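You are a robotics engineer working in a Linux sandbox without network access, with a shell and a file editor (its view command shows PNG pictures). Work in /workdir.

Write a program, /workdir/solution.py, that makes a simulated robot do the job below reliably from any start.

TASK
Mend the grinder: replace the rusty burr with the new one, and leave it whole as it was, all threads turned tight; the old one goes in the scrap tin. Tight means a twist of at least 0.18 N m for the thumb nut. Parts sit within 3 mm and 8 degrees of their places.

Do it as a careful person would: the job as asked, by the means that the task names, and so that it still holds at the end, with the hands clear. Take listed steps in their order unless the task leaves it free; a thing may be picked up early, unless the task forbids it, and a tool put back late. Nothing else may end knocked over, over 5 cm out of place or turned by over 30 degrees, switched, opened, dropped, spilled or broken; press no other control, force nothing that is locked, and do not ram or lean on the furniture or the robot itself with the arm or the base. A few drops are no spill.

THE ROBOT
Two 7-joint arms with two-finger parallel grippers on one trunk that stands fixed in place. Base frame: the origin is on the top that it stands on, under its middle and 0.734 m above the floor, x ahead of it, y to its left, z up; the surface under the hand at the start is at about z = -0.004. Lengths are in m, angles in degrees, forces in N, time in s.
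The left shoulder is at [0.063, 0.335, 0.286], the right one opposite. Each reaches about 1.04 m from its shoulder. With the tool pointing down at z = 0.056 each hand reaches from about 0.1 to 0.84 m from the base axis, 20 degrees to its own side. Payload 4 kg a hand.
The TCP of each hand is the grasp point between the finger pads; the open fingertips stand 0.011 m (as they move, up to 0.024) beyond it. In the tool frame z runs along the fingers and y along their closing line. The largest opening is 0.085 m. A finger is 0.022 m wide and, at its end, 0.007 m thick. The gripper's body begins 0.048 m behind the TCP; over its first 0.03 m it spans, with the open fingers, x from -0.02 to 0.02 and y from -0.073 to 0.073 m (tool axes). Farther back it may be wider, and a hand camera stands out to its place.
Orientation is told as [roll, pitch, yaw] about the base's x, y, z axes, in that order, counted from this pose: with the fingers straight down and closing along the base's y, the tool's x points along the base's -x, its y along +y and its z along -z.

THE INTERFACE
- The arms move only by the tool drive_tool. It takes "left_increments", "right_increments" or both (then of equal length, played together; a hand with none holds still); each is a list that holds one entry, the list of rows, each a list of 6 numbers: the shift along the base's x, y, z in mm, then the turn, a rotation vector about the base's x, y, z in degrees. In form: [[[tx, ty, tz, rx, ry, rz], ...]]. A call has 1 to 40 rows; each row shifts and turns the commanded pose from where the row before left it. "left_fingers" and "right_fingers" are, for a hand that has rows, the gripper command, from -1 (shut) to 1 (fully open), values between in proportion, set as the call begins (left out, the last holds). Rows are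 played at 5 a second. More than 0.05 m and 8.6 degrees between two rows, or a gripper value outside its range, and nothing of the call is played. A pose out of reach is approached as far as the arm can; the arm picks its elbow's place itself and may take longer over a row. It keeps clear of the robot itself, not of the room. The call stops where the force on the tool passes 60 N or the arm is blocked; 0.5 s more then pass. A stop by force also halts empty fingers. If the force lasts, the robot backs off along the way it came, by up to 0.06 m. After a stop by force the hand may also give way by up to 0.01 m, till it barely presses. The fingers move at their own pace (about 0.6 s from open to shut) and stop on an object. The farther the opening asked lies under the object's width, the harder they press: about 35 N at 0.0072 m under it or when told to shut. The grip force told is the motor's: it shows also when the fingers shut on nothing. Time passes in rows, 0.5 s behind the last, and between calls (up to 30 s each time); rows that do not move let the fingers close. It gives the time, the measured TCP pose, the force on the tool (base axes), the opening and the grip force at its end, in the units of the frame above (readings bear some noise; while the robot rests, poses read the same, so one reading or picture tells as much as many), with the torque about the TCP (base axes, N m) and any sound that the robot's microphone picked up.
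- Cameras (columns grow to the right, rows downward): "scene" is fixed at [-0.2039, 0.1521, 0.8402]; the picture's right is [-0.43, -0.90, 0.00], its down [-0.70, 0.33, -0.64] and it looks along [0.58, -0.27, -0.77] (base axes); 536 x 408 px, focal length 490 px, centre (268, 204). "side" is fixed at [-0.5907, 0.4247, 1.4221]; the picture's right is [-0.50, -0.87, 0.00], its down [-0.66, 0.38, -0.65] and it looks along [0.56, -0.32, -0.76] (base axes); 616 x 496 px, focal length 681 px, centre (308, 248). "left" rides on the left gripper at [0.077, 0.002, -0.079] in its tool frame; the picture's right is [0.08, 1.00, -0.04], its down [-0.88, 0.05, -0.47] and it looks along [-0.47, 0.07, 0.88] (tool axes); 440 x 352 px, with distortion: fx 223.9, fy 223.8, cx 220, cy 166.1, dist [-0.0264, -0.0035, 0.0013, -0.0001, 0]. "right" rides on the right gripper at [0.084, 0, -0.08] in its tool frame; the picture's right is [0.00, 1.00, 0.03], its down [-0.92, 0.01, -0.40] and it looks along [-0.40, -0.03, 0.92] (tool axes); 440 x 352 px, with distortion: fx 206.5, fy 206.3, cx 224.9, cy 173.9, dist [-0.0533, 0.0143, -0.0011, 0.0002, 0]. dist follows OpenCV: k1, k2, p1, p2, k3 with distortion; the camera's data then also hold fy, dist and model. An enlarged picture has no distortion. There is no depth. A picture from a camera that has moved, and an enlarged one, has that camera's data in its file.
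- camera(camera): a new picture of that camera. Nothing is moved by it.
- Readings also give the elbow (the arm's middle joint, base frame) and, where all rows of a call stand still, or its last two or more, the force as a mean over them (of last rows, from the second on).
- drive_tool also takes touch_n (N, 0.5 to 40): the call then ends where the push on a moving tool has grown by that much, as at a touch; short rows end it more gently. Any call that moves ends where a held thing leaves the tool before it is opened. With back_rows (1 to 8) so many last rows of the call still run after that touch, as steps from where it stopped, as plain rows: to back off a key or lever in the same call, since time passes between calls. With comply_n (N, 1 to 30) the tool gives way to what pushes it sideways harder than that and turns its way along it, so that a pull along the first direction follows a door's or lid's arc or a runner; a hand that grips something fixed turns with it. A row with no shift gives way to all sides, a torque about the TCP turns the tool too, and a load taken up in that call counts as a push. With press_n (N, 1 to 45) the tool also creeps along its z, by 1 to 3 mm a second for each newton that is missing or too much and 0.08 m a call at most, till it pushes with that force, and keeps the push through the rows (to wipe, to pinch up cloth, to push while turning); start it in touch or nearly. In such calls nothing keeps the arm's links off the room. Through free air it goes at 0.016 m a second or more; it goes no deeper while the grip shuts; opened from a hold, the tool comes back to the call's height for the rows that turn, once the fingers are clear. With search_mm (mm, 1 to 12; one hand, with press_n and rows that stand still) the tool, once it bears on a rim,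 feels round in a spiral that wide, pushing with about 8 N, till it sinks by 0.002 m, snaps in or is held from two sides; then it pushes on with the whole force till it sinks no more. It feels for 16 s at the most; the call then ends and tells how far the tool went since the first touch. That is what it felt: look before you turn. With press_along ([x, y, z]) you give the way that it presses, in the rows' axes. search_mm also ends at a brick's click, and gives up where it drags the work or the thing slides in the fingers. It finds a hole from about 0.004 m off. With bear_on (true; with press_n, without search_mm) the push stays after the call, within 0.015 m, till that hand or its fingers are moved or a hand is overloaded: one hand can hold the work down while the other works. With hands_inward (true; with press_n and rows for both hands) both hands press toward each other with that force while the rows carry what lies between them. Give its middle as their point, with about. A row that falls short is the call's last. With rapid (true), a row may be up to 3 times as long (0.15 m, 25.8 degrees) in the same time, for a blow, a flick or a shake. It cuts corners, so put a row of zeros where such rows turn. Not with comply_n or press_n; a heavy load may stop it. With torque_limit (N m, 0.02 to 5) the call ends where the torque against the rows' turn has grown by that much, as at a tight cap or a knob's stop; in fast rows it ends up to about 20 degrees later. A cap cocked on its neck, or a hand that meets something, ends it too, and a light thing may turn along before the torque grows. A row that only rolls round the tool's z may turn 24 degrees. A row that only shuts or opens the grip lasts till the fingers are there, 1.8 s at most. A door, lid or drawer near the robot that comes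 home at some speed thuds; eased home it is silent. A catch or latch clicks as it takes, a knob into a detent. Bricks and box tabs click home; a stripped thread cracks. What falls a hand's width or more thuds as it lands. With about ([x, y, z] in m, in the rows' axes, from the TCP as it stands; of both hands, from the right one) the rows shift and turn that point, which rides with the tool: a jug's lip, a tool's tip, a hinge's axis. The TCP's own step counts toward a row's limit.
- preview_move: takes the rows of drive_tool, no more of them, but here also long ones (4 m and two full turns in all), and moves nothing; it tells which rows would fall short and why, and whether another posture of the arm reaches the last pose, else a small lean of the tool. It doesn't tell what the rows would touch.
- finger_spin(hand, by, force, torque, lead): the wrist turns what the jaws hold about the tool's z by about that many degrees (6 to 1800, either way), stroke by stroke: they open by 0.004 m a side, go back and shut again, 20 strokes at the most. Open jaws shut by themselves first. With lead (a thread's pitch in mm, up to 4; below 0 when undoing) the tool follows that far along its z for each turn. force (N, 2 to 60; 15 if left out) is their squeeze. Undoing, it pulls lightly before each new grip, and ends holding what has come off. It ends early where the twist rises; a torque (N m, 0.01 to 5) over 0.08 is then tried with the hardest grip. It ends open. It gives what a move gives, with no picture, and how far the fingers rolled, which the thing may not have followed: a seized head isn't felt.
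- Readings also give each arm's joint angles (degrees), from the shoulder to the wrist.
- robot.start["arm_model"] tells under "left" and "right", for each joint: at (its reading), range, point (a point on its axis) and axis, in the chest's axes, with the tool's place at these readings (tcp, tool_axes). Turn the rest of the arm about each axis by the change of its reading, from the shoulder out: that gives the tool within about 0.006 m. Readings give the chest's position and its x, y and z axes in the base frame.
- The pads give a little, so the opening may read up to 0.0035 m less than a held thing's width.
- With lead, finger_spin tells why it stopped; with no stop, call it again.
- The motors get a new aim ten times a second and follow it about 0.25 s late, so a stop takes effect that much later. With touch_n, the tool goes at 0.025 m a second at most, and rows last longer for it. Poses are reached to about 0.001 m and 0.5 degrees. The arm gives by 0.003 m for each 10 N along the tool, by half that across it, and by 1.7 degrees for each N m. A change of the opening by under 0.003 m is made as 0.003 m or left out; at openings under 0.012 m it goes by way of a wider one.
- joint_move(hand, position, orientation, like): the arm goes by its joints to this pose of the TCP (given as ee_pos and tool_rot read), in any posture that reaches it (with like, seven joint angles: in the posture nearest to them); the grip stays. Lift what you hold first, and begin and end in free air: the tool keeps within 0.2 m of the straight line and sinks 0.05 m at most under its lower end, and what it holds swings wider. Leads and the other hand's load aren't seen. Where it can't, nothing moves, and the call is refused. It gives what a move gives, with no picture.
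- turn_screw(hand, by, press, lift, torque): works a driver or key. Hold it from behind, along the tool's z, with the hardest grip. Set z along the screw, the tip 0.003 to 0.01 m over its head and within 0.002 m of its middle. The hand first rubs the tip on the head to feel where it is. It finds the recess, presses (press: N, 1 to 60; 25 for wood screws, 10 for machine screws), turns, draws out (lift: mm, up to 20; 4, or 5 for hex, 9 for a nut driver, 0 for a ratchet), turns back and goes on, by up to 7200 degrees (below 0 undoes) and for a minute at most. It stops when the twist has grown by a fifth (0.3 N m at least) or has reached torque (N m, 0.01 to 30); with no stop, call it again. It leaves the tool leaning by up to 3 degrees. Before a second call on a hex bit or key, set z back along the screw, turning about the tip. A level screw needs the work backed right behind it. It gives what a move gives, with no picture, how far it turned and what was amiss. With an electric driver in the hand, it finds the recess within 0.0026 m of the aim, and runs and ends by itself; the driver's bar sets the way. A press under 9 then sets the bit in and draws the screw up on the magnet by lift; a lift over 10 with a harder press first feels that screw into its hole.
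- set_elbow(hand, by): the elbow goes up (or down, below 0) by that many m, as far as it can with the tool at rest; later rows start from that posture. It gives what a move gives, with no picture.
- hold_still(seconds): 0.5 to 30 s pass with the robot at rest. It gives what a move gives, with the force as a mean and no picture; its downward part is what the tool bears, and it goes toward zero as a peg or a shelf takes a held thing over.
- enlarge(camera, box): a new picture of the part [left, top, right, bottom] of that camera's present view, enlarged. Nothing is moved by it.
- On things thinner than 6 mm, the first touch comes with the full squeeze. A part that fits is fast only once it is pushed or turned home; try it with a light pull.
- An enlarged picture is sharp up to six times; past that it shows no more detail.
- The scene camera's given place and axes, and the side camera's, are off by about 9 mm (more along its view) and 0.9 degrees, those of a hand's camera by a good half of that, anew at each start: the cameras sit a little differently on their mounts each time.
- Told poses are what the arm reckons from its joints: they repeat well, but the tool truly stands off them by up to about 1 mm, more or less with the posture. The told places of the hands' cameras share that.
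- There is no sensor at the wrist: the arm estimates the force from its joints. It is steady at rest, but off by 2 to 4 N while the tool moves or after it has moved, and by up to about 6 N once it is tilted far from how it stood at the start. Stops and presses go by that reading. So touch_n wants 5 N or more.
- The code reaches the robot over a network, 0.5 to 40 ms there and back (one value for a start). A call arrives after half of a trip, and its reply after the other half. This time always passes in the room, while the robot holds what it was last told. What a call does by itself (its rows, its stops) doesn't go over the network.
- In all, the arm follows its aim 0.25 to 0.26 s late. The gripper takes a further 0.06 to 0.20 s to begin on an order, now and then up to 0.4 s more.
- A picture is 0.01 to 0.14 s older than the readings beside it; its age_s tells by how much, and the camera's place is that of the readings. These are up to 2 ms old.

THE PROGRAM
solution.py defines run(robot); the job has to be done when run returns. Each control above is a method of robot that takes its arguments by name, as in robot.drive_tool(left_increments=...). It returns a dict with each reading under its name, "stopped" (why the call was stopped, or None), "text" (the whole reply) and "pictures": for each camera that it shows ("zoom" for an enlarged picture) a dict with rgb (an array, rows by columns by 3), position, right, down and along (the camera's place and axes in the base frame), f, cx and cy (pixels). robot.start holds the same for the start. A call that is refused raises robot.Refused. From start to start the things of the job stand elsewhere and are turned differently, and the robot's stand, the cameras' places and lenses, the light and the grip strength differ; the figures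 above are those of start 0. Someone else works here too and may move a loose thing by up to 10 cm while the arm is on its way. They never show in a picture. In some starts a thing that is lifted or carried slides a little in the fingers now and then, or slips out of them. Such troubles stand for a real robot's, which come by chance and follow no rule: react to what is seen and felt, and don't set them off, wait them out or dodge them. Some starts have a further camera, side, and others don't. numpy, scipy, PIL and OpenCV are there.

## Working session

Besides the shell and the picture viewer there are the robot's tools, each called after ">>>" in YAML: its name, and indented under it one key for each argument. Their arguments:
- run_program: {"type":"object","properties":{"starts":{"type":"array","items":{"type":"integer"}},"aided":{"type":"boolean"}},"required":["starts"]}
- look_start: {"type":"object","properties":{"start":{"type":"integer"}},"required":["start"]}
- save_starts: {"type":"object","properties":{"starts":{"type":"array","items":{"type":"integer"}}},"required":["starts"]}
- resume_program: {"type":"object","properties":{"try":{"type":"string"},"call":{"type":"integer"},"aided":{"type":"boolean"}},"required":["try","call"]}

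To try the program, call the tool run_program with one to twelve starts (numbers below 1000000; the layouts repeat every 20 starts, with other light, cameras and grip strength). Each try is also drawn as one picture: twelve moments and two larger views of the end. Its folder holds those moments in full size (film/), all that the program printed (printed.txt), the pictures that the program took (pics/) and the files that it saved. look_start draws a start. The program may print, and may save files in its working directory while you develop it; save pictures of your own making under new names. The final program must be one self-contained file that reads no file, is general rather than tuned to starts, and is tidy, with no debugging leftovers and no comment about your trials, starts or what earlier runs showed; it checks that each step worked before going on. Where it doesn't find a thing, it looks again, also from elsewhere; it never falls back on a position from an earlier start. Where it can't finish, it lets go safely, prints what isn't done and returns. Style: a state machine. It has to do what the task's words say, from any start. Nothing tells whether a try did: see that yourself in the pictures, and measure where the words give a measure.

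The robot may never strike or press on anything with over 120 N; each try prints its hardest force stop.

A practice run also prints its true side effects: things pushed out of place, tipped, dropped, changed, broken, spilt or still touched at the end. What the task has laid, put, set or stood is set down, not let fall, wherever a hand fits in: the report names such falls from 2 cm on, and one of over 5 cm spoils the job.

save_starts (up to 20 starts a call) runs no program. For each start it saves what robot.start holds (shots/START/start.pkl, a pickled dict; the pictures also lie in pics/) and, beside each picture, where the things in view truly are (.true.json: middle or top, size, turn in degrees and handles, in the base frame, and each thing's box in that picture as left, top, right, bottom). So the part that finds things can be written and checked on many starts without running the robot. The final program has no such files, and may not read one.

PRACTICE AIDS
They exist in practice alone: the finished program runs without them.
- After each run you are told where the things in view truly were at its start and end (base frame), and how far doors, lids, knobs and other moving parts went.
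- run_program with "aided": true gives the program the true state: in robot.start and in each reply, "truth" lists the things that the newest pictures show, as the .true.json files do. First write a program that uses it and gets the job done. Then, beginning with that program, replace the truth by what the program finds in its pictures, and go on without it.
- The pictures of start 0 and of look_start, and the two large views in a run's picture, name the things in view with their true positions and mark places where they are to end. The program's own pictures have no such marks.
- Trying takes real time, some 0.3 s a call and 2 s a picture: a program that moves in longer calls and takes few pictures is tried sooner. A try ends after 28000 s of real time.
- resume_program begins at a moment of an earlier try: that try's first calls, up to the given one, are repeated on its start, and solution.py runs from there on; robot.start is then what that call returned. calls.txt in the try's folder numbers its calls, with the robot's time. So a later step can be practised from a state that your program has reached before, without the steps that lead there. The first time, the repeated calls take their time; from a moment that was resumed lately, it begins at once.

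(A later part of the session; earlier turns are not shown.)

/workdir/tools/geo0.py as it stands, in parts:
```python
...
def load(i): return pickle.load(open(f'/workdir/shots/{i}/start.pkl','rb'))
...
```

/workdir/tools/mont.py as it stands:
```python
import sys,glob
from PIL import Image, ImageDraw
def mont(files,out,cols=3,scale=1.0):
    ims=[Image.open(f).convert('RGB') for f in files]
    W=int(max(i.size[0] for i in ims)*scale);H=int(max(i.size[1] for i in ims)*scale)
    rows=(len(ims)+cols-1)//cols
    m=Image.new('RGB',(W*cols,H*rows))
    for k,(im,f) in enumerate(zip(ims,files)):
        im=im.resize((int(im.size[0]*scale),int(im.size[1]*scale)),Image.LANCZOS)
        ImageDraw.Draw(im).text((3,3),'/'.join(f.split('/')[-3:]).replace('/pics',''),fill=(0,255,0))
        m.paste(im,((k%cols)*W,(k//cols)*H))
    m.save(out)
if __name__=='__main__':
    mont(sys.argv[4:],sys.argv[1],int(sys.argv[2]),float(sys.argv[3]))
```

```bash
cd /workdir; ls; ls runs | head -50; cat solution.py; cat dev/xlib.py; ls runs/016_start0 runs/016_start0/pics | head -60
```

```text
dev
pics
runs
shots
solution.py
start0
tools
002_start0
003_start0
004_start0
005_start0
006_start0
007_start0
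008_start0
009_start0
010_start0
011_start0
012_start0
013_start0
014_start0
015_start0
016_start0
016_start1
016_start2
016_start3
016_start4
016_start5
016_start6
016_start7
016_start8
016_start9
import sys; sys.path.insert(0,'/workdir/dev')
from xlib import *
import pickle
SH={'left':np.array([0.06,0.33]),'right':np.array([0.06,-0.33])}
def az(h,p): d=np.array(p[:2])-SH[h]; return np.degrees(np.arctan2(d[1],d[0]))
def wrap(x): return (x+180)%360-180
def run(robot):
    a=A(robot); Z=np.array([0,0,1.]); out=[]; t0=time.time()
    def keep(tag,h,r): a.upd(r); out.append(dict(tag=tag,hand=h,pic=r['pictures']['zoom'],pose=a.pose(h),width=a.last[h+'_gripper_width'],q=a.last[h+'_joint angles']))
    def go(h,p,rpy,**kw):
        a.move(h,p,rpy,**kw); a.rows(h,[[0]*6]); print('      q',a.last[h+'_joint angles'])
    for h,sg in (('left',1),('right',-1)):
        p=a.pose(h)[0]; a.move(h,[p[0],p[1],0.43],[0,0,0])
        p=np.array([0.2,sg*0.6,0.43]); A_=az(h,p)
        a.call(h,'joint_move',hand=h,position=list(p),orientation=[0,0,float(wrap(A_+180))],like=[float(-A_),0,0,87,0,93,0]); print(a.last[h+'_joint angles'])
    for h,sg in (('left',1),('right',-1)):
        for p,yaw,pitch in (([0.45,0.22,0.43],0,28),([0.42,0.2,0.42],0,0),([0.2,0.17,0.42],-20,0)):
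            p=np.array(p)*[1,sg,1]
            go(h,p,[0,pitch,180+sg*yaw])
            for box in ([0,0,250,200],[190,0,440,200]): keep('survey',h,robot.enlarge(camera=h,box=box))
        go(h,[0.36,sg*0.35,0.43],[0,0,180])
        p=np.array([0.2,sg*0.6,0.43]); go(h,p,[0,0,az(h,p)+180])
    r=robot.enlarge(camera='scene',box=[0,0,536,408]); keep('scene','left',r)
    g=np.array(a.T['brass hopper']['centre'])+Z*0.015
    h=min(SH,key=lambda k:abs(np.linalg.norm(g[:2]-SH[k])-0.48)); sg=1 if h=='left' else -1
    go(h,[0.36,sg*0.35,0.43],[0,0,180])
    y0=az(h,g)+180
    go(h,g+Z*0.22,[0,0,y0]); keep('cal',h,a.zoom(h,g,0.1))
    for dy,pitch,dz in ((0,0,0.16),(-90,0,0.16),(-90,0,0.1),(0,0,0.1),(0,28,0.12),(0,0,0.1),(90,0,0.1),(90,0,0.16),(0,0,0.16)):
        go(h,g+Z*dz,[0,pitch,y0+dy]); keep('cal',h,a.zoom(h,g,0.055))
    go(h,g+Z*0.2,[0,0,y0])
    pickle.dump(dict(views=out,truth=a.T),open('data.pkl','wb'))
    print('real',time.time()-t0)
import numpy as np, os, sys, time
from scipy.spatial.transform import Rotation as Rot
np.set_printoptions(precision=4,suppress=True,linewidth=200)
R0=np.diag([-1.,1,-1])
def RR(rpy): return Rot.from_euler('xyz',rpy,degrees=True).as_matrix()@R0
class A:
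    def __init__(s,robot):
        s.r=robot; s.last=robot.start; s.T={}; s.upd(robot.start)
        if 'left_ee_pos' not in s.last: s.last=robot.hold_still(seconds=0.5)
        s.cmd={h:s.pose(h) for h in ('left','right')}; s.cams={}
    def upd(s,r):
        for t in r.get('truth',[]) or []: s.T[t['name']]=t
    def pose(s,h):
        return np.array(s.last[h+'_ee_pos']), RR(s.last[h+'_tool_rot'])
    def show(s,h,tag=''):
        l=s.last
        extra=[x for x in l['text'].split('\n') if not any(x.startswith(k) for k in ['time','left_','right_','chest','left joints','right joints'])]
        print(tag,'t',l['time'],l[h+'_ee_pos'],l[h+'_tool_rot'],'F',l[h+'_contact_force'],'M',l[h+'_ft_torque'],'w',l[h+'_gripper_width'],l[h+'_finger_force'],extra or '')
    def rows(s,h,rows,tag='',fingers=None,**kw):
        if fingers is not None: kw[h+'_fingers']=float(np.clip(fingers/0.085*2-1,-1,1))
        s.last=s.r.drive_tool(**{h+'_increments':[[list(map(float,r)) for r in rows]]},**kw)
        p,R=s.cmd[h]
        for r in rows: p=p+np.array(r[:3])/1000; R=Rot.from_rotvec(r[3:],degrees=True).as_matrix()@R
        s.cmd[h]=(p,R)
        if s.last['stopped'] or 'out of reach' in s.last['text'] or 'press_n' in kw or 'comply_n' in kw: s.cmd[h]=s.pose(h)
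        s.upd(s.last); s.show(h,tag)
    def move(s,h,p,rpy,tag='',step=40,**kw):
        p0,Ra=s.cmd[h]; Rb=RR(rpy) if np.ndim(rpy)==1 else rpy
        d=(np.array(p)-p0)*1000; rv=Rot.from_matrix(Rb@Ra.T).as_rotvec(degrees=True)
        n=int(max(1,np.ceil(np.linalg.norm(d)/step),np.ceil(np.linalg.norm(rv)/8)))
        s.rows(h,[np.r_[d,rv]/n]*n,tag=f'{tag} to {np.array(p)}',**kw)
    def grip(s,h,w): s.rows(h,[[0]*6],'grip',fingers=w)
    def call(s,h,name,**kw):
        s.last=getattr(s.r,name)(**kw); s.upd(s.last); s.show(h,name)
        if name!='hold_still': s.cmd[h]=s.pose(h)
    def zoom(s,cam,p,half):
        if cam not in s.cams:
            s.cams[cam]=(s.r.camera(camera=cam)['pictures'][cam], s.pose(cam) if cam in ('left','right') else None)
        c,ps=s.cams[cam]; c=dict(c)
        if ps is not None:
            p1,R1=s.pose(cam); D=R1@ps[1].T
            c['position']=p1+D@(c['position']-ps[0])
            for k in ('right','down','along'): c[k]=D@c[k]
        d=np.array(p)-c['position']; z=d@c['along']; u=c['cx']+c['f']*(d@c['right'])/z; v=c['cy']+c['f']*(d@c['down'])/z
        k=c['f']*half/z
        r=s.r.enlarge(camera=cam,box=[int(u-k*1.25),int(v-k),int(u+k*1.25),int(v+k)]); s.upd(r); return r
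    def tr(s,*names):
        for n in names: print('   TRUE',s.T.get(n))
runs/016_start0:
calls.txt
data.pkl
film
film.png
pics
printed.txt
solution.py

runs/016_start0/pics:
000_left.json
000_left.png
000_right.json
000_right.png
000_scene.json
000_scene.png
000_side.json
000_side.png
010_zoom.json
010_zoom.png
011_zoom.json
011_zoom.png
014_zoom.json
014_zoom.png
015_zoom.json
015_zoom.png
018_zoom.json
018_zoom.png
019_zoom.json
019_zoom.png
029_zoom.json
029_zoom.png
030_zoom.json
030_zoom.png
033_zoom.json
033_zoom.png
034_zoom.json
034_zoom.png
038_zoom.json
038_zoom.png
039_zoom.json
039_zoom.png
045_zoom.json
045_zoom.png
051_left.json
051_left.png
052_zoom.json
052_zoom.png
055_zoom.json
055_zoom.png
059_zoom.json
059_zoom.png
062_zoom.json
062_zoom.png
066_zoom.json
066_zoom.png
069_zoom.json
069_zoom.png
073_zoom.json
073_zoom.png
```

```bash
cd /workdir; python tools/mont.py /tmp/m.png 4 0.5 $(ls runs/016_start0/pics/0{10,11,14,15,18,19,29,30,33,34,38,39}_zoom.png); python -c "
from PIL import Image
print(Image.open('runs/016_start0/pics/010_zoom.png').size, Image.open('/tmp/m.png').size)"; cat runs/016_start0/pics/010_zoom.json; cat shots/0/pics/*scene.true.json
```

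```text
(440, 351) (880, 525)
{"position": [0.4795, 0.2184, 0.5361], "right": [0.0554, -0.9963, 0.0663], "down": [-0.9985, -0.0551, 0.0068], "along": [-0.0031, -0.0666, -0.9978], "f": 371.4, "cx": 387.9, "cy": 293.1, "age_s": 0.03}{"time_s": 0.0, "things": [{"name": "grinder base", "centre": [0.201, -0.014, 0.088], "size": [0.127, 0.127, 0.184], "yaw": -57.0, "tilt": 0, "foot_top_z": [-0.004, 0.181], "box": [198, 270, 292, 355]}, {"name": "burr", "centre": [0.248, 0.098, 0.015], "size": [0.035, 0.035, 0.038], "yaw": -84.0, "tilt": 0, "foot_top_z": [-0.004, 0.034], "box": [170, 301, 190, 323]}, {"name": "brass hopper", "centre": [0.201, -0.014, 0.118], "size": [0.085, 0.085, 0.078], "yaw": -57.0, "tilt": 0, "foot_top_z": [0.079, 0.158], "box": [217, 252, 269, 299]}, {"name": "grinder crank", "centre": [0.223, -0.048, 0.173], "size": [0.099, 0.022, 0.03], "yaw": -57.0, "tilt": 0, "foot_top_z": [0.158, 0.188], "box": [236, 217, 274, 269]}, {"name": "thumb nut", "centre": [0.201, -0.014, 0.178], "size": [0.025, 0.025, 0.018], "yaw": -57.0, "tilt": 0, "foot_top_z": [0.169, 0.187], "box": [234, 249, 250, 266]}, {"name": "rusty burr", "centre": [0.201, -0.014, 0.098], "size": [0.035, 0.035, 0.038], "yaw": -57.0, "tilt": 0, "foot_top_z": [0.079, 0.117], "box": [234, 278, 254, 291]}, {"name": "scrap", "top": [0.273, -0.336, 0.0], "size": [0.101, 0.079], "yaw": -83.0}, {"name": "grinder leaflet", "centre": [0.467, -0.178, 0.129], "size": [0.42, 0.193, 0.265], "yaw": -80.0, "tilt": 0, "foot_top_z": [-0.004, 0.262], "box": [147, 42, 360, 261]}, {"name": "scrap tin", "centre": [0.273, -0.336, 0.008], "size": [0.107, 0.085, 0.024], "yaw": -83.0, "tilt": 0, "foot_top_z": [-0.004, 0.02], "box": [338, 195, 402, 247]}]}
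```

View /tmp/m.png

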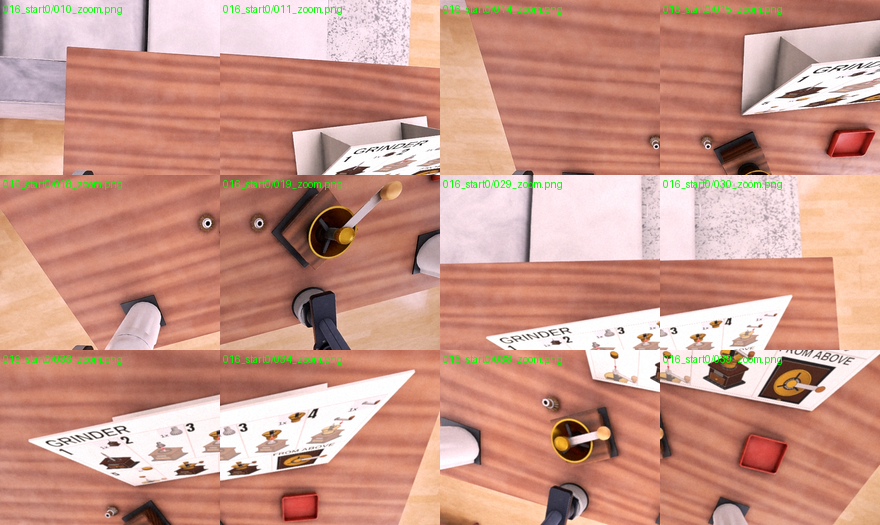

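```bash
cd /workdir; ls runs/002_start0/pics runs/003_start0/pics | grep png | tr '\n' ' '; python - <<'E'
import pickle,numpy as np,cv2
ims=[]
for s in (0,3,6):
    d=pickle.load(open(f'runs/016_start{s}/data.pkl','rb'))
    c=[v for v in d['views'] if v['tag']=='cal']
    print([v['pic']['rgb'].shape for v in c][:3],[round(v['pic']['f']) for v in c])
    ims.append(np.hstack([cv2.resize(c[i]['pic']['rgb'],(440,352)) for i in (0,3,5)]))
cv2.imwrite('/tmp/m.png',np.vstack(ims)[:,:,::-1])
E
```

```text
000_left.png 000_right.png 000_scene.png 000_side.png 001_zoom.png 002_zoom.png 003_zoom.png 004_zoom.png 005_zoom.png 007_left.png 008_zoom.png 010_zoom.png 014_left.png 000_left.png 000_right.png 000_scene.png 000_side.png 035_left.png 036_zoom.png 037_zoom.png 040_left.png 041_zoom.png 044_left.png 045_zoom.png 048_left.png 049_zoom.png [(351, 440, 3), (351, 440, 3), (351, 440, 3)] [514, 777, 778, 608, 612, 715, 610, 612, 777, 770]
[(351, 440, 3), (351, 440, 3), (351, 440, 3)] [506, 768, 776, 607, 602, 704, 607, 607, 775, 776]
[(351, 440, 3), (351, 440, 3), (351, 440, 3)] [521, 793, 797, 620, 620, 706, 615, 620, 793, 791]
```

View /tmp/m.png

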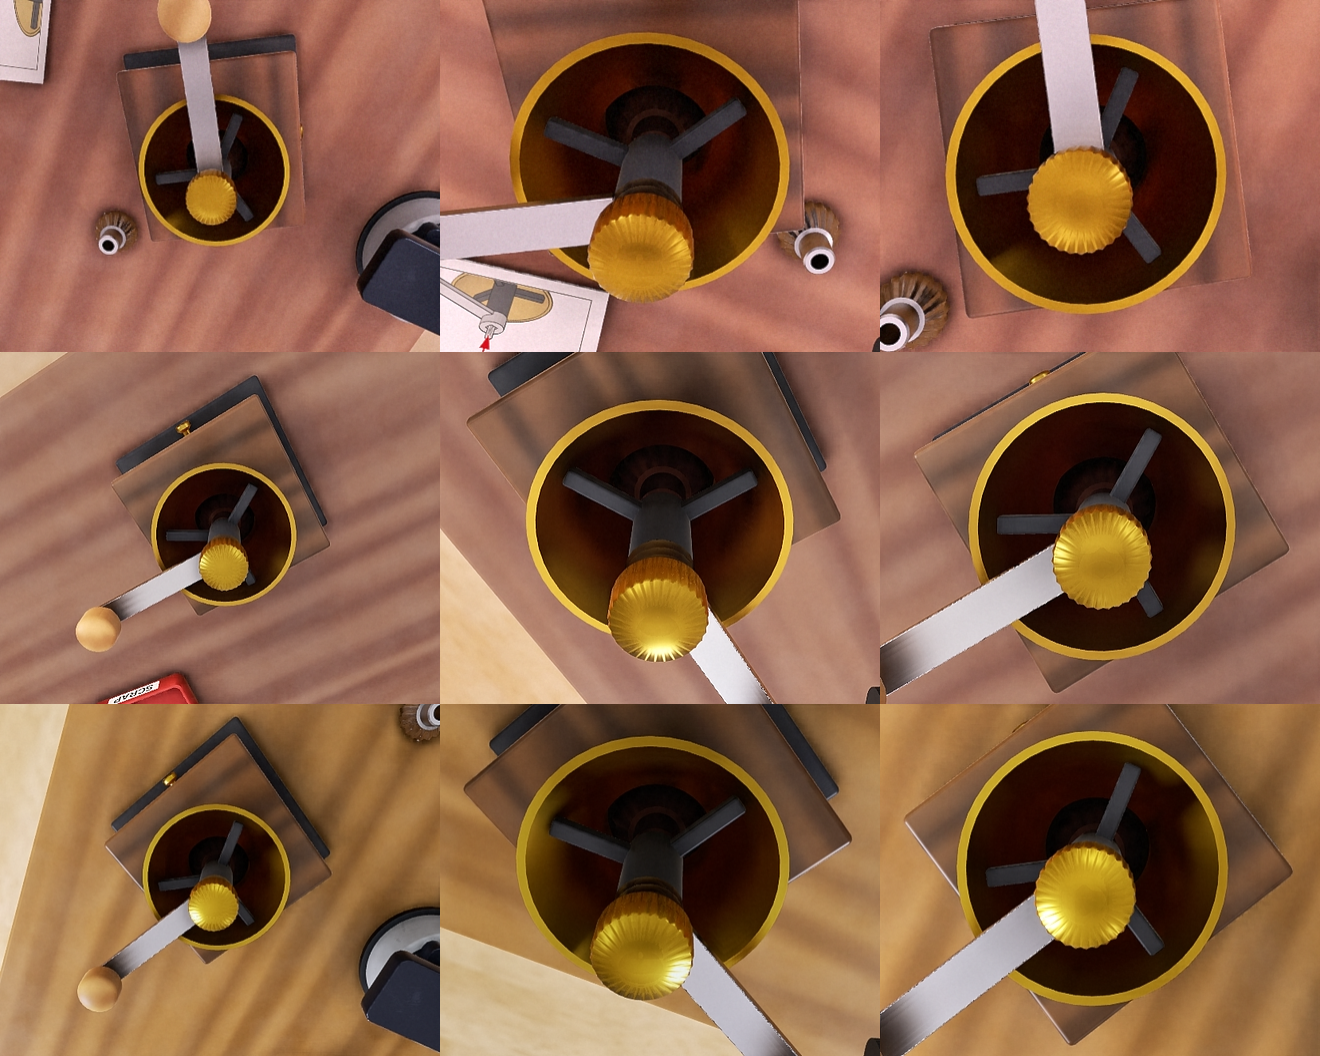

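View /workdir/start0/pics/000_scene.png

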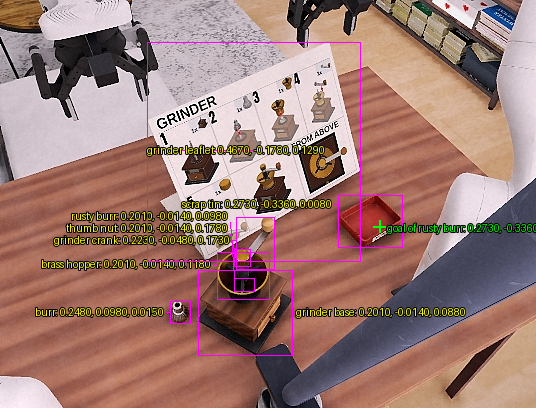

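```bash
cd /workdir; for r in 006 007 008 010 011 013 014; do echo $r $(ls runs/${r}_start0/pics | grep zoom.png | tr '\n' ' '); done; python tools/mont.py /tmp/m.png 5 0.7 $(ls runs/{003,006,007,008}_start0/pics/*zoom.png | head -25)
```

```text
006 069_zoom.png 075_zoom.png 079_zoom.png 081_zoom.png 084_zoom.png 090_zoom.png 092_zoom.png 094_zoom.png 098_zoom.png 101_zoom.png 102_zoom.png
007 112_zoom.png 117_zoom.png 119_zoom.png 120_zoom.png 127_zoom.png 130_zoom.png 131_zoom.png 134_zoom.png 136_zoom.png 138_zoom.png
008 146_zoom.png 149_zoom.png 151_zoom.png 153_zoom.png 156_zoom.png
010 170_zoom.png 172_zoom.png 177_zoom.png 180_zoom.png
011 208_zoom.png 221_zoom.png
013 227_zoom.png 230_zoom.png 232_zoom.png 239_zoom.png 246_zoom.png 252_zoom.png 259_zoom.png 265_zoom.png 272_zoom.png 278_zoom.png 284_zoom.png 291_zoom.png
014 226_zoom.png 228_zoom.png 230_zoom.png 232_zoom.png 235_zoom.png 237_zoom.png 245_zoom.png 251_zoom.png 258_zoom.png 264_zoom.png 270_zoom.png 277_zoom.png
```

View /tmp/m.png

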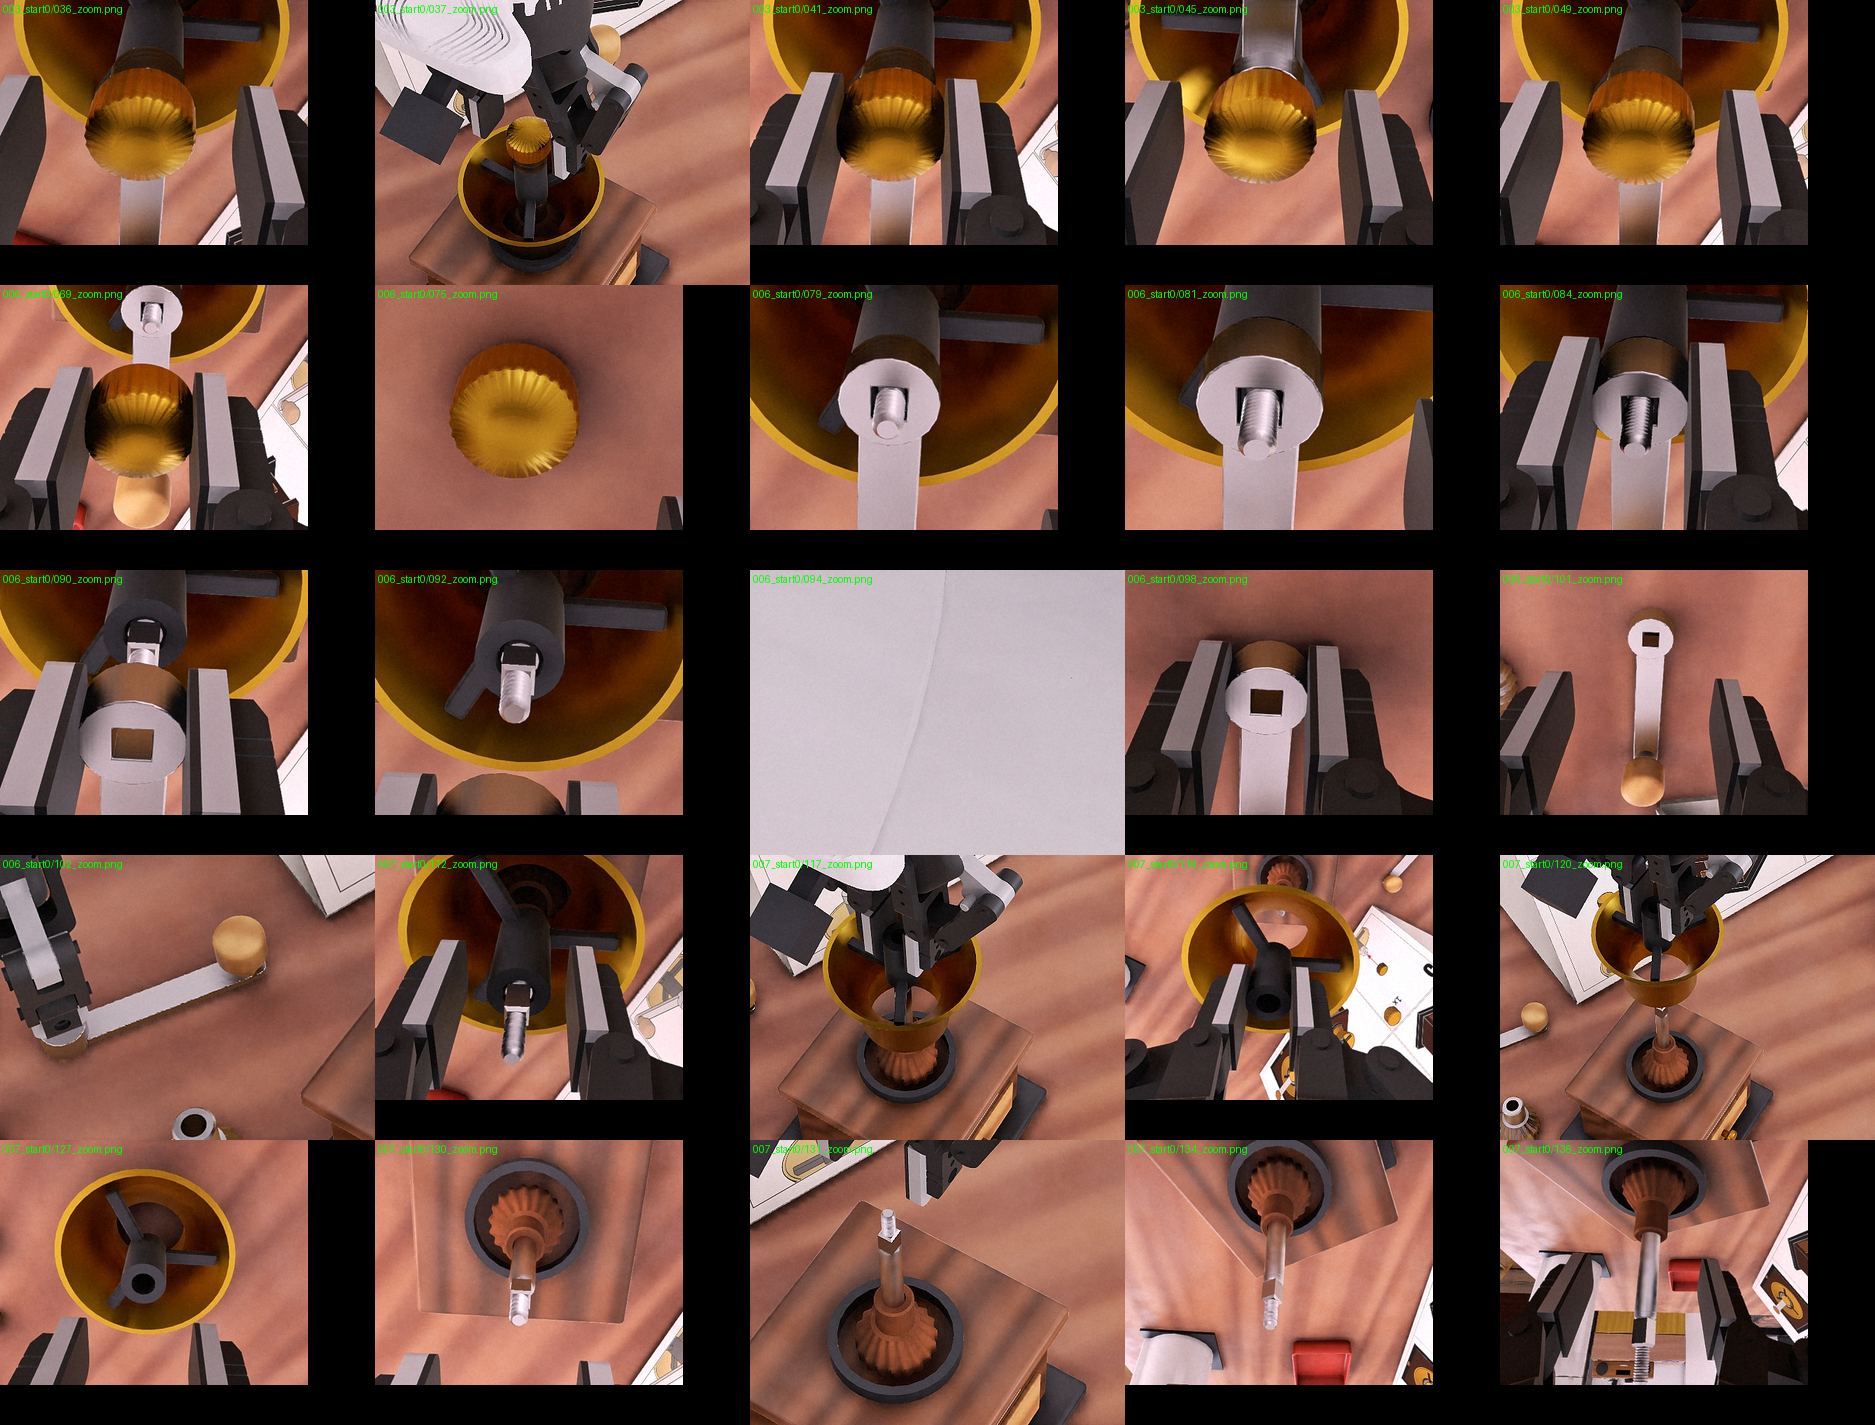

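```bash
cd /workdir; python - <<'E'
import json,glob,numpy as np,pickle
L={}
for s in range(20):
    T={}
    for f in glob.glob(f'shots/{s}/pics/*.true.json'):
        for t in json.load(open(f))['things']: T[t['name']]=t
    L[s]=T
    g=lambda n:(np.array(T[n]['size'])*1000).astype(int).tolist() if n in T else None
    print(s,g('grinder base'),g('burr'),g('brass hopper'),g('grinder crank'),g('thumb nut'),g('scrap tin'),g('grinder leaflet'))
pickle.dump(L,open('dev/layouts.pkl','wb'))
st=pickle.load(open('shots/0/start.pkl','rb'))
print(st.keys()); print(st['arm_model']['left']); print({k:v for k,v in st['pictures']['left'].items() if k!='rgb'})
E
python tools/mont.py /tmp/m.png 5 0.7 runs/007_start0/pics/138_zoom.png $(ls runs/{008,010}_start0/pics/*zoom.png)
```

```text
0 [127, 127, 184] [35, 35, 38] [85, 85, 78] [99, 22, 30] [25, 25, 18] [107, 85, 24] [420, 193, 265]
1 [134, 134, 195] [37, 37, 40] [90, 90, 83] [105, 23, 32] [26, 26, 19] [109, 88, 27] [420, 193, 265]
2 [134, 134, 195] [37, 37, 40] [90, 90, 83] [105, 23, 32] [26, 26, 19] None [420, 193, 265]
3 [132, 132, 190] [36, 36, 39] [88, 88, 81] [102, 22, 31] [25, 25, 19] [103, 83, 26] [420, 193, 265]
4 [126, 126, 182] [35, 35, 37] [84, 84, 77] [98, 21, 30] [24, 24, 18] [107, 79, 25] [420, 193, 265]
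5 [130, 130, 188] [36, 36, 38] [86, 86, 80] [101, 22, 31] [25, 25, 18] None [420, 193, 265]
6 [129, 129, 187] [35, 35, 38] [86, 86, 79] [101, 22, 31] [25, 25, 18] None None
7 [134, 134, 194] [37, 37, 40] [89, 89, 82] [104, 23, 32] [26, 26, 19] [105, 87, 27] [420, 193, 265]
8 [127, 127, 184] [35, 35, 38] [85, 85, 78] [99, 22, 30] [25, 25, 18] None [420, 193, 265]
9 [135, 135, 195] [37, 37, 40] [90, 90, 83] [105, 23, 32] [26, 26, 19] [106, 83, 28] [420, 193, 265]
10 [127, 127, 185] [35, 35, 38] [85, 85, 78] [99, 22, 30] [25, 25, 18] [119, 83, 24] [420, 193, 265]
11 [133, 133, 193] [37, 37, 40] [89, 89, 82] [104, 23, 32] [26, 26, 19] [109, 81, 25] [420, 193, 265]
12 [130, 130, 189] [36, 36, 39] [87, 87, 80] [101, 22, 31] [25, 25, 18] [112, 83, 26] [420, 193, 265]
13 [130, 130, 189] [36, 36, 39] [87, 87, 80] [101, 22, 31] [25, 25, 18] [107, 87, 25] [420, 193, 265]
14 [127, 127, 184] [35, 35, 38] [85, 85, 78] [99, 22, 30] [24, 24, 18] [107, 82, 28] [420, 193, 265]
15 [127, 127, 184] [35, 35, 38] [85, 85, 78] [99, 22, 30] [24, 24, 18] None [420, 193, 265]
16 [126, 126, 183] [35, 35, 37] [84, 84, 78] [98, 22, 30] [24, 24, 18] None [420, 193, 265]
17 [134, 134, 194] [37, 37, 40] [89, 89, 82] [104, 23, 32] [26, 26, 19] [115, 88, 28] [420, 193, 265]
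18 [125, 125, 181] [34, 34, 37] [83, 83, 77] [97, 21, 30] [24, 24, 18] [106, 79, 25] [420, 193, 265]
19 [132, 132, 191] [36, 36, 39] [88, 88, 81] [103, 23, 31] [25, 25, 19] [114, 80, 28] [420, 193, 265]
dict_keys(['stopped', 'text', 'time', 'left_ee_pos', 'left_tool_rot', 'left_contact_force', 'left_ft_torque', 'left_gripper_width', 'left_finger_force', 'left_joint angles', 'left_elbow', 'right_ee_pos', 'right_tool_rot', 'right_contact_force', 'right_ft_torque', 'right_gripper_width', 'right_finger_force', 'right_joint angles', 'right_elbow', 'chest position', 'chest axes', 'pictures', 'arm_model'])
{'at': [28.49, 9.37, -10.44, 77.04, 1.7, 93.79, 141.24], 'range': [[-175.0, 175.0], [-126.0, 126.0], [-175.0, 175.0], [2.0, 145.0], [-175.0, 175.0], [-117.0, 117.0], [-175.0, 175.0]], 'point': [[0.06, 0.33, -0.1283], [0.0626, 0.3347, 0.0], [0.0957, 0.324, 0.2076], [0.1218, 0.3027, 0.4154], [0.2802, 0.1677, 0.4291], [0.3626, 0.1015, 0.436], [0.3624, 0.1015, 0.2686]], 'axis': [[0.0, 0.0, -1.0], [0.4769, 0.8789, 0.0], [0.1431, -0.0777, 0.9867], [0.6262, 0.7791, -0.0295], [0.779, -0.6237, 0.0651], [0.625, 0.7806, 0.0], [-0.0007, 0.0006, -1.0]], 'slides': [False, False, False, False, False, False, False], 'tcp': [0.3623, 0.1016, 0.1265], 'tool_axes': [[-1.0, -0.0013, 0.0007], [-0.0013, 1.0, 0.0006], [-0.0007, 0.0006, -1.0]]}
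{'position': array([0.2856, 0.1028, 0.4917]), 'right': array([-0.0792,  0.9962,  0.0372]), 'down': array([0.8788, 0.0521, 0.4744]), 'along': array([ 0.4706,  0.0703, -0.8796]), 'f': 223.9, 'cx': 220.0, 'cy': 166.1, 'fy': 223.8, 'dist': array([-0.0264, -0.0035,  0.0013, -0.0001,  0.    ]), 'model': 'radial', 'age_s': 0.046}
```

View /tmp/m.png

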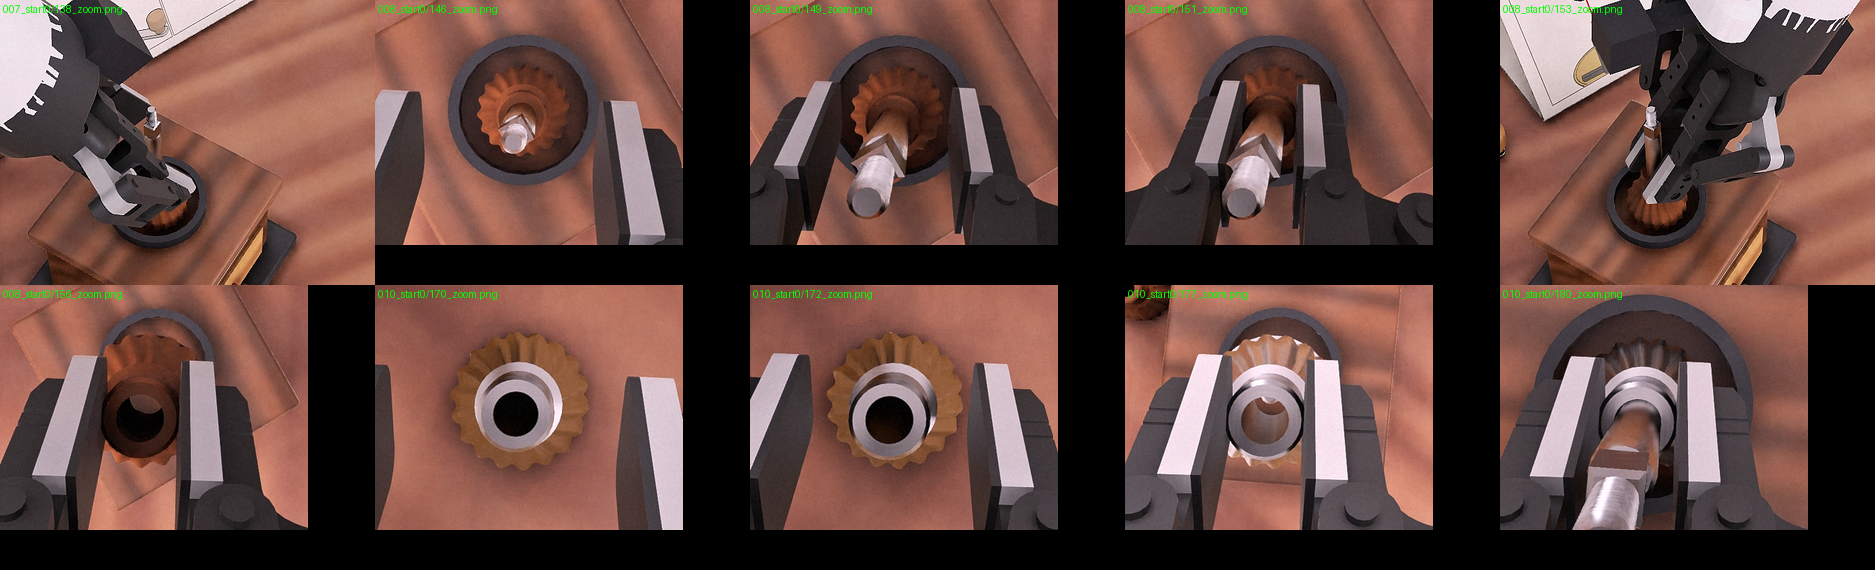

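```bash
mkdir -p /workdir/src; cd /workdir; cat > dev/cal0.py <<'E'
import pickle,numpy as np,cv2,sys
from scipy.spatial.transform import Rotation as Rot
from scipy.optimize import least_squares
from scipy.ndimage import map_coordinates
np.set_printoptions(precision=2,suppress=True,linewidth=200)
def cam(p,fix):
    R=np.array([p['right'],p['down'],p['along']]); 
    return np.array(p['position'])+R.T@fix[:3], Rot.from_rotvec(fix[3:6]).as_matrix()@R, p['f']*(1+(fix[6] if len(fix)>6 else 0))
def proj(p,P,fix):
    C,R,f=cam(p,fix); q=(P-C)@R.T
    return q[...,:2]/q[...,2:]*f+[p['cx'],p['cy']]
th=np.linspace(0,2*np.pi,90,endpoint=False); U=np.c_[np.cos(th),np.sin(th),0*th]
def edges(p,c,r,fix,w,sign):
    g=cv2.GaussianBlur(p['rgb'].astype(np.float32),(0,0),0.7); y=g[...,0]*.5+g[...,1]-1.2*g[...,2]
    uv=proj(p,c+r*U,fix); t=proj(p,c+r*U+1e-4*U[:,[1,0,2]]*[-1,1,0],fix)-uv; n=t[:,::-1]*[1,-1]; n/=np.linalg.norm(n,axis=1)[:,None]
    n*=np.sign(((uv-uv.mean(0))*n).sum(1))[:,None]
    k=np.arange(-w,w+.1,.5); S=uv[:,None]+k[None,:,None]*n[:,None]
    v=map_coordinates(y,[S[...,1]-.5,S[...,0]-.5],order=1,mode='nearest'); d=sign*np.gradient(v,axis=1)
    i=d[:,1:-1].argmax(1)+1; a=np.arange(len(i)); l,m,rr=d[a,i-1],d[a,i],d[a,i+1]
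    o=k[i]+.5*np.clip(.5*(l-rr)/(l-2*m+rr-1e-9),-1,1); ok=m>8
    return uv[ok]+o[ok,None]*n[ok],n[ok],U[ok]
for s in range(10):
    d=pickle.load(open(f'runs/016_start{s}/data.pkl','rb')); T=d['truth']
    V=[v for v in d['views'] if v['tag']=='cal']
    sc=T['grinder base']['size'][2]/.1883; zt=T['grinder base']['foot_top_z'][0]
    c0=np.r_[T['brass hopper']['centre'][:2],zt+.141*sc]
    for usef in (0,1):
      x=np.r_[c0,.0405*sc,.0433*sc,np.zeros(7)]
      for w in (60,20,6,3):
        E=[(v['pic'],0,edges(v['pic'],x[:3],x[3],x[5:],w,1)) for v in V]
        if w<10: E+=[(v['pic'],1,edges(v['pic'],x[:3],x[3]+.0028*sc,x[5:],w,-1)) for v in V]
        def res(x,split=False):
            o=[((proj(p,x[:3]+x[3+j]*e[2],x[5:])-e[0])*e[1]).sum(1) for p,j,e in E]
            return o if split else np.concatenate(o+[x[5:8]/.005,x[8:11]/.01,[x[11]*(1 if usef else 1e6)]])
        x=least_squares(res,x,loss='cauchy',f_scale=max(1,w/8),x_scale=.001).x
      # per-view offsets
      offs=[]
      for i,v in enumerate(V):
        def r2(dx): return np.concatenate([((proj(p,x[:3]+dx+x[3+j]*e[2],x[5:])-e[0])*e[1]).sum(1) for p,j,e in (E[i],E[i+len(V)])])
        r=least_squares(r2,np.zeros(3),loss='cauchy',f_scale=.5,x_scale=.001); offs.append(r.x*1000)
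      print(s,V[0]['hand'][0],'err',(x[:3]-c0)*1000,'r/s',x[3:5]/sc*1000,'dt',x[5:8]*1000,'dr',np.degrees(x[8:11]),'df%%%.2f'%(x[11]*100),'sd',np.std(offs,0),'mad%.2f'%np.median(abs(r.fun)))
E
python dev/cal0.py
```

```text
0 l err [0.81 0.45 0.58] r/s [40.45 43.5 ] dt [3.06 1.11 6.69] dr [0.09 0.03 0.13] df%-0.00 sd [0.11 0.1  0.16] mad0.09
0 l err [0.81 0.45 0.39] r/s [40.51 43.56] dt [3.04 0.87 7.04] dr [0.13 0.02 0.13] df%-0.24 sd [0.11 0.09 0.16] mad0.09
1 r err [ 0.14  0.11 -0.29] r/s [40.24 43.19] dt [ -2.88  -0.29 -11.65] dr [-0.28 -0.21 -0.44] df%0.00 sd [0.1  0.09 0.15] mad0.11
1 r err [ 0.19  0.13 -9.  ] r/s [   43.39 -1633.29] dt [ -1.97 -12.99   5.91] dr [ 2.27 -0.1  -0.37] df%-11.40 sd [0.12 0.12 1.33] mad0.94
2 l err [ 0.36 -0.53  0.23] r/s [40.2  43.22] dt [ 2.74  1.94 -5.48] dr [-0.29 -0.61  0.21] df%-0.00 sd [0.1  0.11 0.28] mad0.10
2 l err [ 0.36 -0.53  0.1 ] r/s [40.24 43.27] dt [ 2.72  1.78 -5.23] dr [-0.26 -0.62  0.22] df%-0.16 sd [0.09 0.11 0.27] mad0.10
3 l err [-0.34 -0.54 -0.26] r/s [  40.45 -572.41] dt [ 1.32 -0.5  -6.96] dr [-0.15 -0.03  0.21] df%-0.00 sd [0.12 0.09 0.12] mad0.35
3 l err [-0.34 -0.53 -0.32] r/s [40.48 43.45] dt [ 1.61 -0.56 -6.75] dr [-0.14  0.05  0.16] df%-0.13 sd [0.11 0.08 0.1 ] mad0.09
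4 r err [-0.21  0.38  0.12] r/s [40.49 43.48] dt [-3.87  0.48 -3.47] dr [ 0.21 -0.05  0.71] df%-0.00 sd [0.08 0.16 0.15] mad0.11
4 r err [-0.21  0.38  0.06] r/s [40.5  43.49] dt [-3.87  0.42 -3.37] dr [ 0.22 -0.05  0.71] df%-0.06 sd [0.08 0.16 0.15] mad0.11
5 r err [-0.24 -0.04 -0.86] r/s [40.23 43.26] dt [ -1.2   -1.72 -11.64] dr [ 0.43 -0.23  0.04] df%-0.00 sd [0.08 0.09 0.12] mad0.10
5 r err [-0.25 -0.04 -0.98] r/s [40.27 43.3 ] dt [ -1.21  -1.86 -11.39] dr [ 0.45 -0.23  0.04] df%-0.15 sd [0.08 0.09 0.12] mad0.11
6 l err [ 0.52 -0.35 -0.39] r/s [40.36 43.34] dt [2.44 4.95 1.96] dr [-0.57 -0.    0.32] df%-0.00 sd [0.09 0.07 0.1 ] mad0.09
6 l err [ 0.52 -0.35 -0.69] r/s [40.47 43.46] dt [2.48 4.58 2.39] dr [-0.5   0.01  0.32] df%-0.33 sd [0.09 0.07 0.09] mad0.10
7 l err [-0.48 -0.23 -0.87] r/s [40.14 43.23] dt [ 2.7  -3.69  5.12] dr [-0.7  -0.16 -0.06] df%0.00 sd [0.09 0.09 0.21] mad0.09
7 l err [-0.48 -0.24 -0.83] r/s [40.12 43.22] dt [ 2.7  -3.67  5.08] dr [-0.71 -0.16 -0.06] df%0.03 sd [0.09 0.09 0.22] mad0.11
8 l err [-0.49 -0.01 -1.43] r/s [40.36 43.5 ] dt [ 6.56 -1.14  0.33] dr [ 0.14 -0.31 -0.18] df%0.00 sd [0.1  0.08 0.21] mad0.09
8 l err [-0.49 -0.01 -1.17] r/s [40.28 43.42] dt [ 6.55 -0.8  -0.22] dr [ 0.07 -0.31 -0.17] df%0.34 sd [0.11 0.08 0.22] mad0.09
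9 l err [ 0.16 -0.29  0.88] r/s [40.25 43.34] dt [  3.35  -3.67 -10.47] dr [ 0.09 -0.34  0.29] df%-0.00 sd [0.17 0.09 0.17] mad0.10
9 l err [ 0.16 -0.3   0.38] r/s [40.41 43.52] dt [ 3.28 -4.3  -9.46] dr [ 0.2  -0.36  0.29] df%-0.64 sd [0.16 0.09 0.17] mad0.10
```

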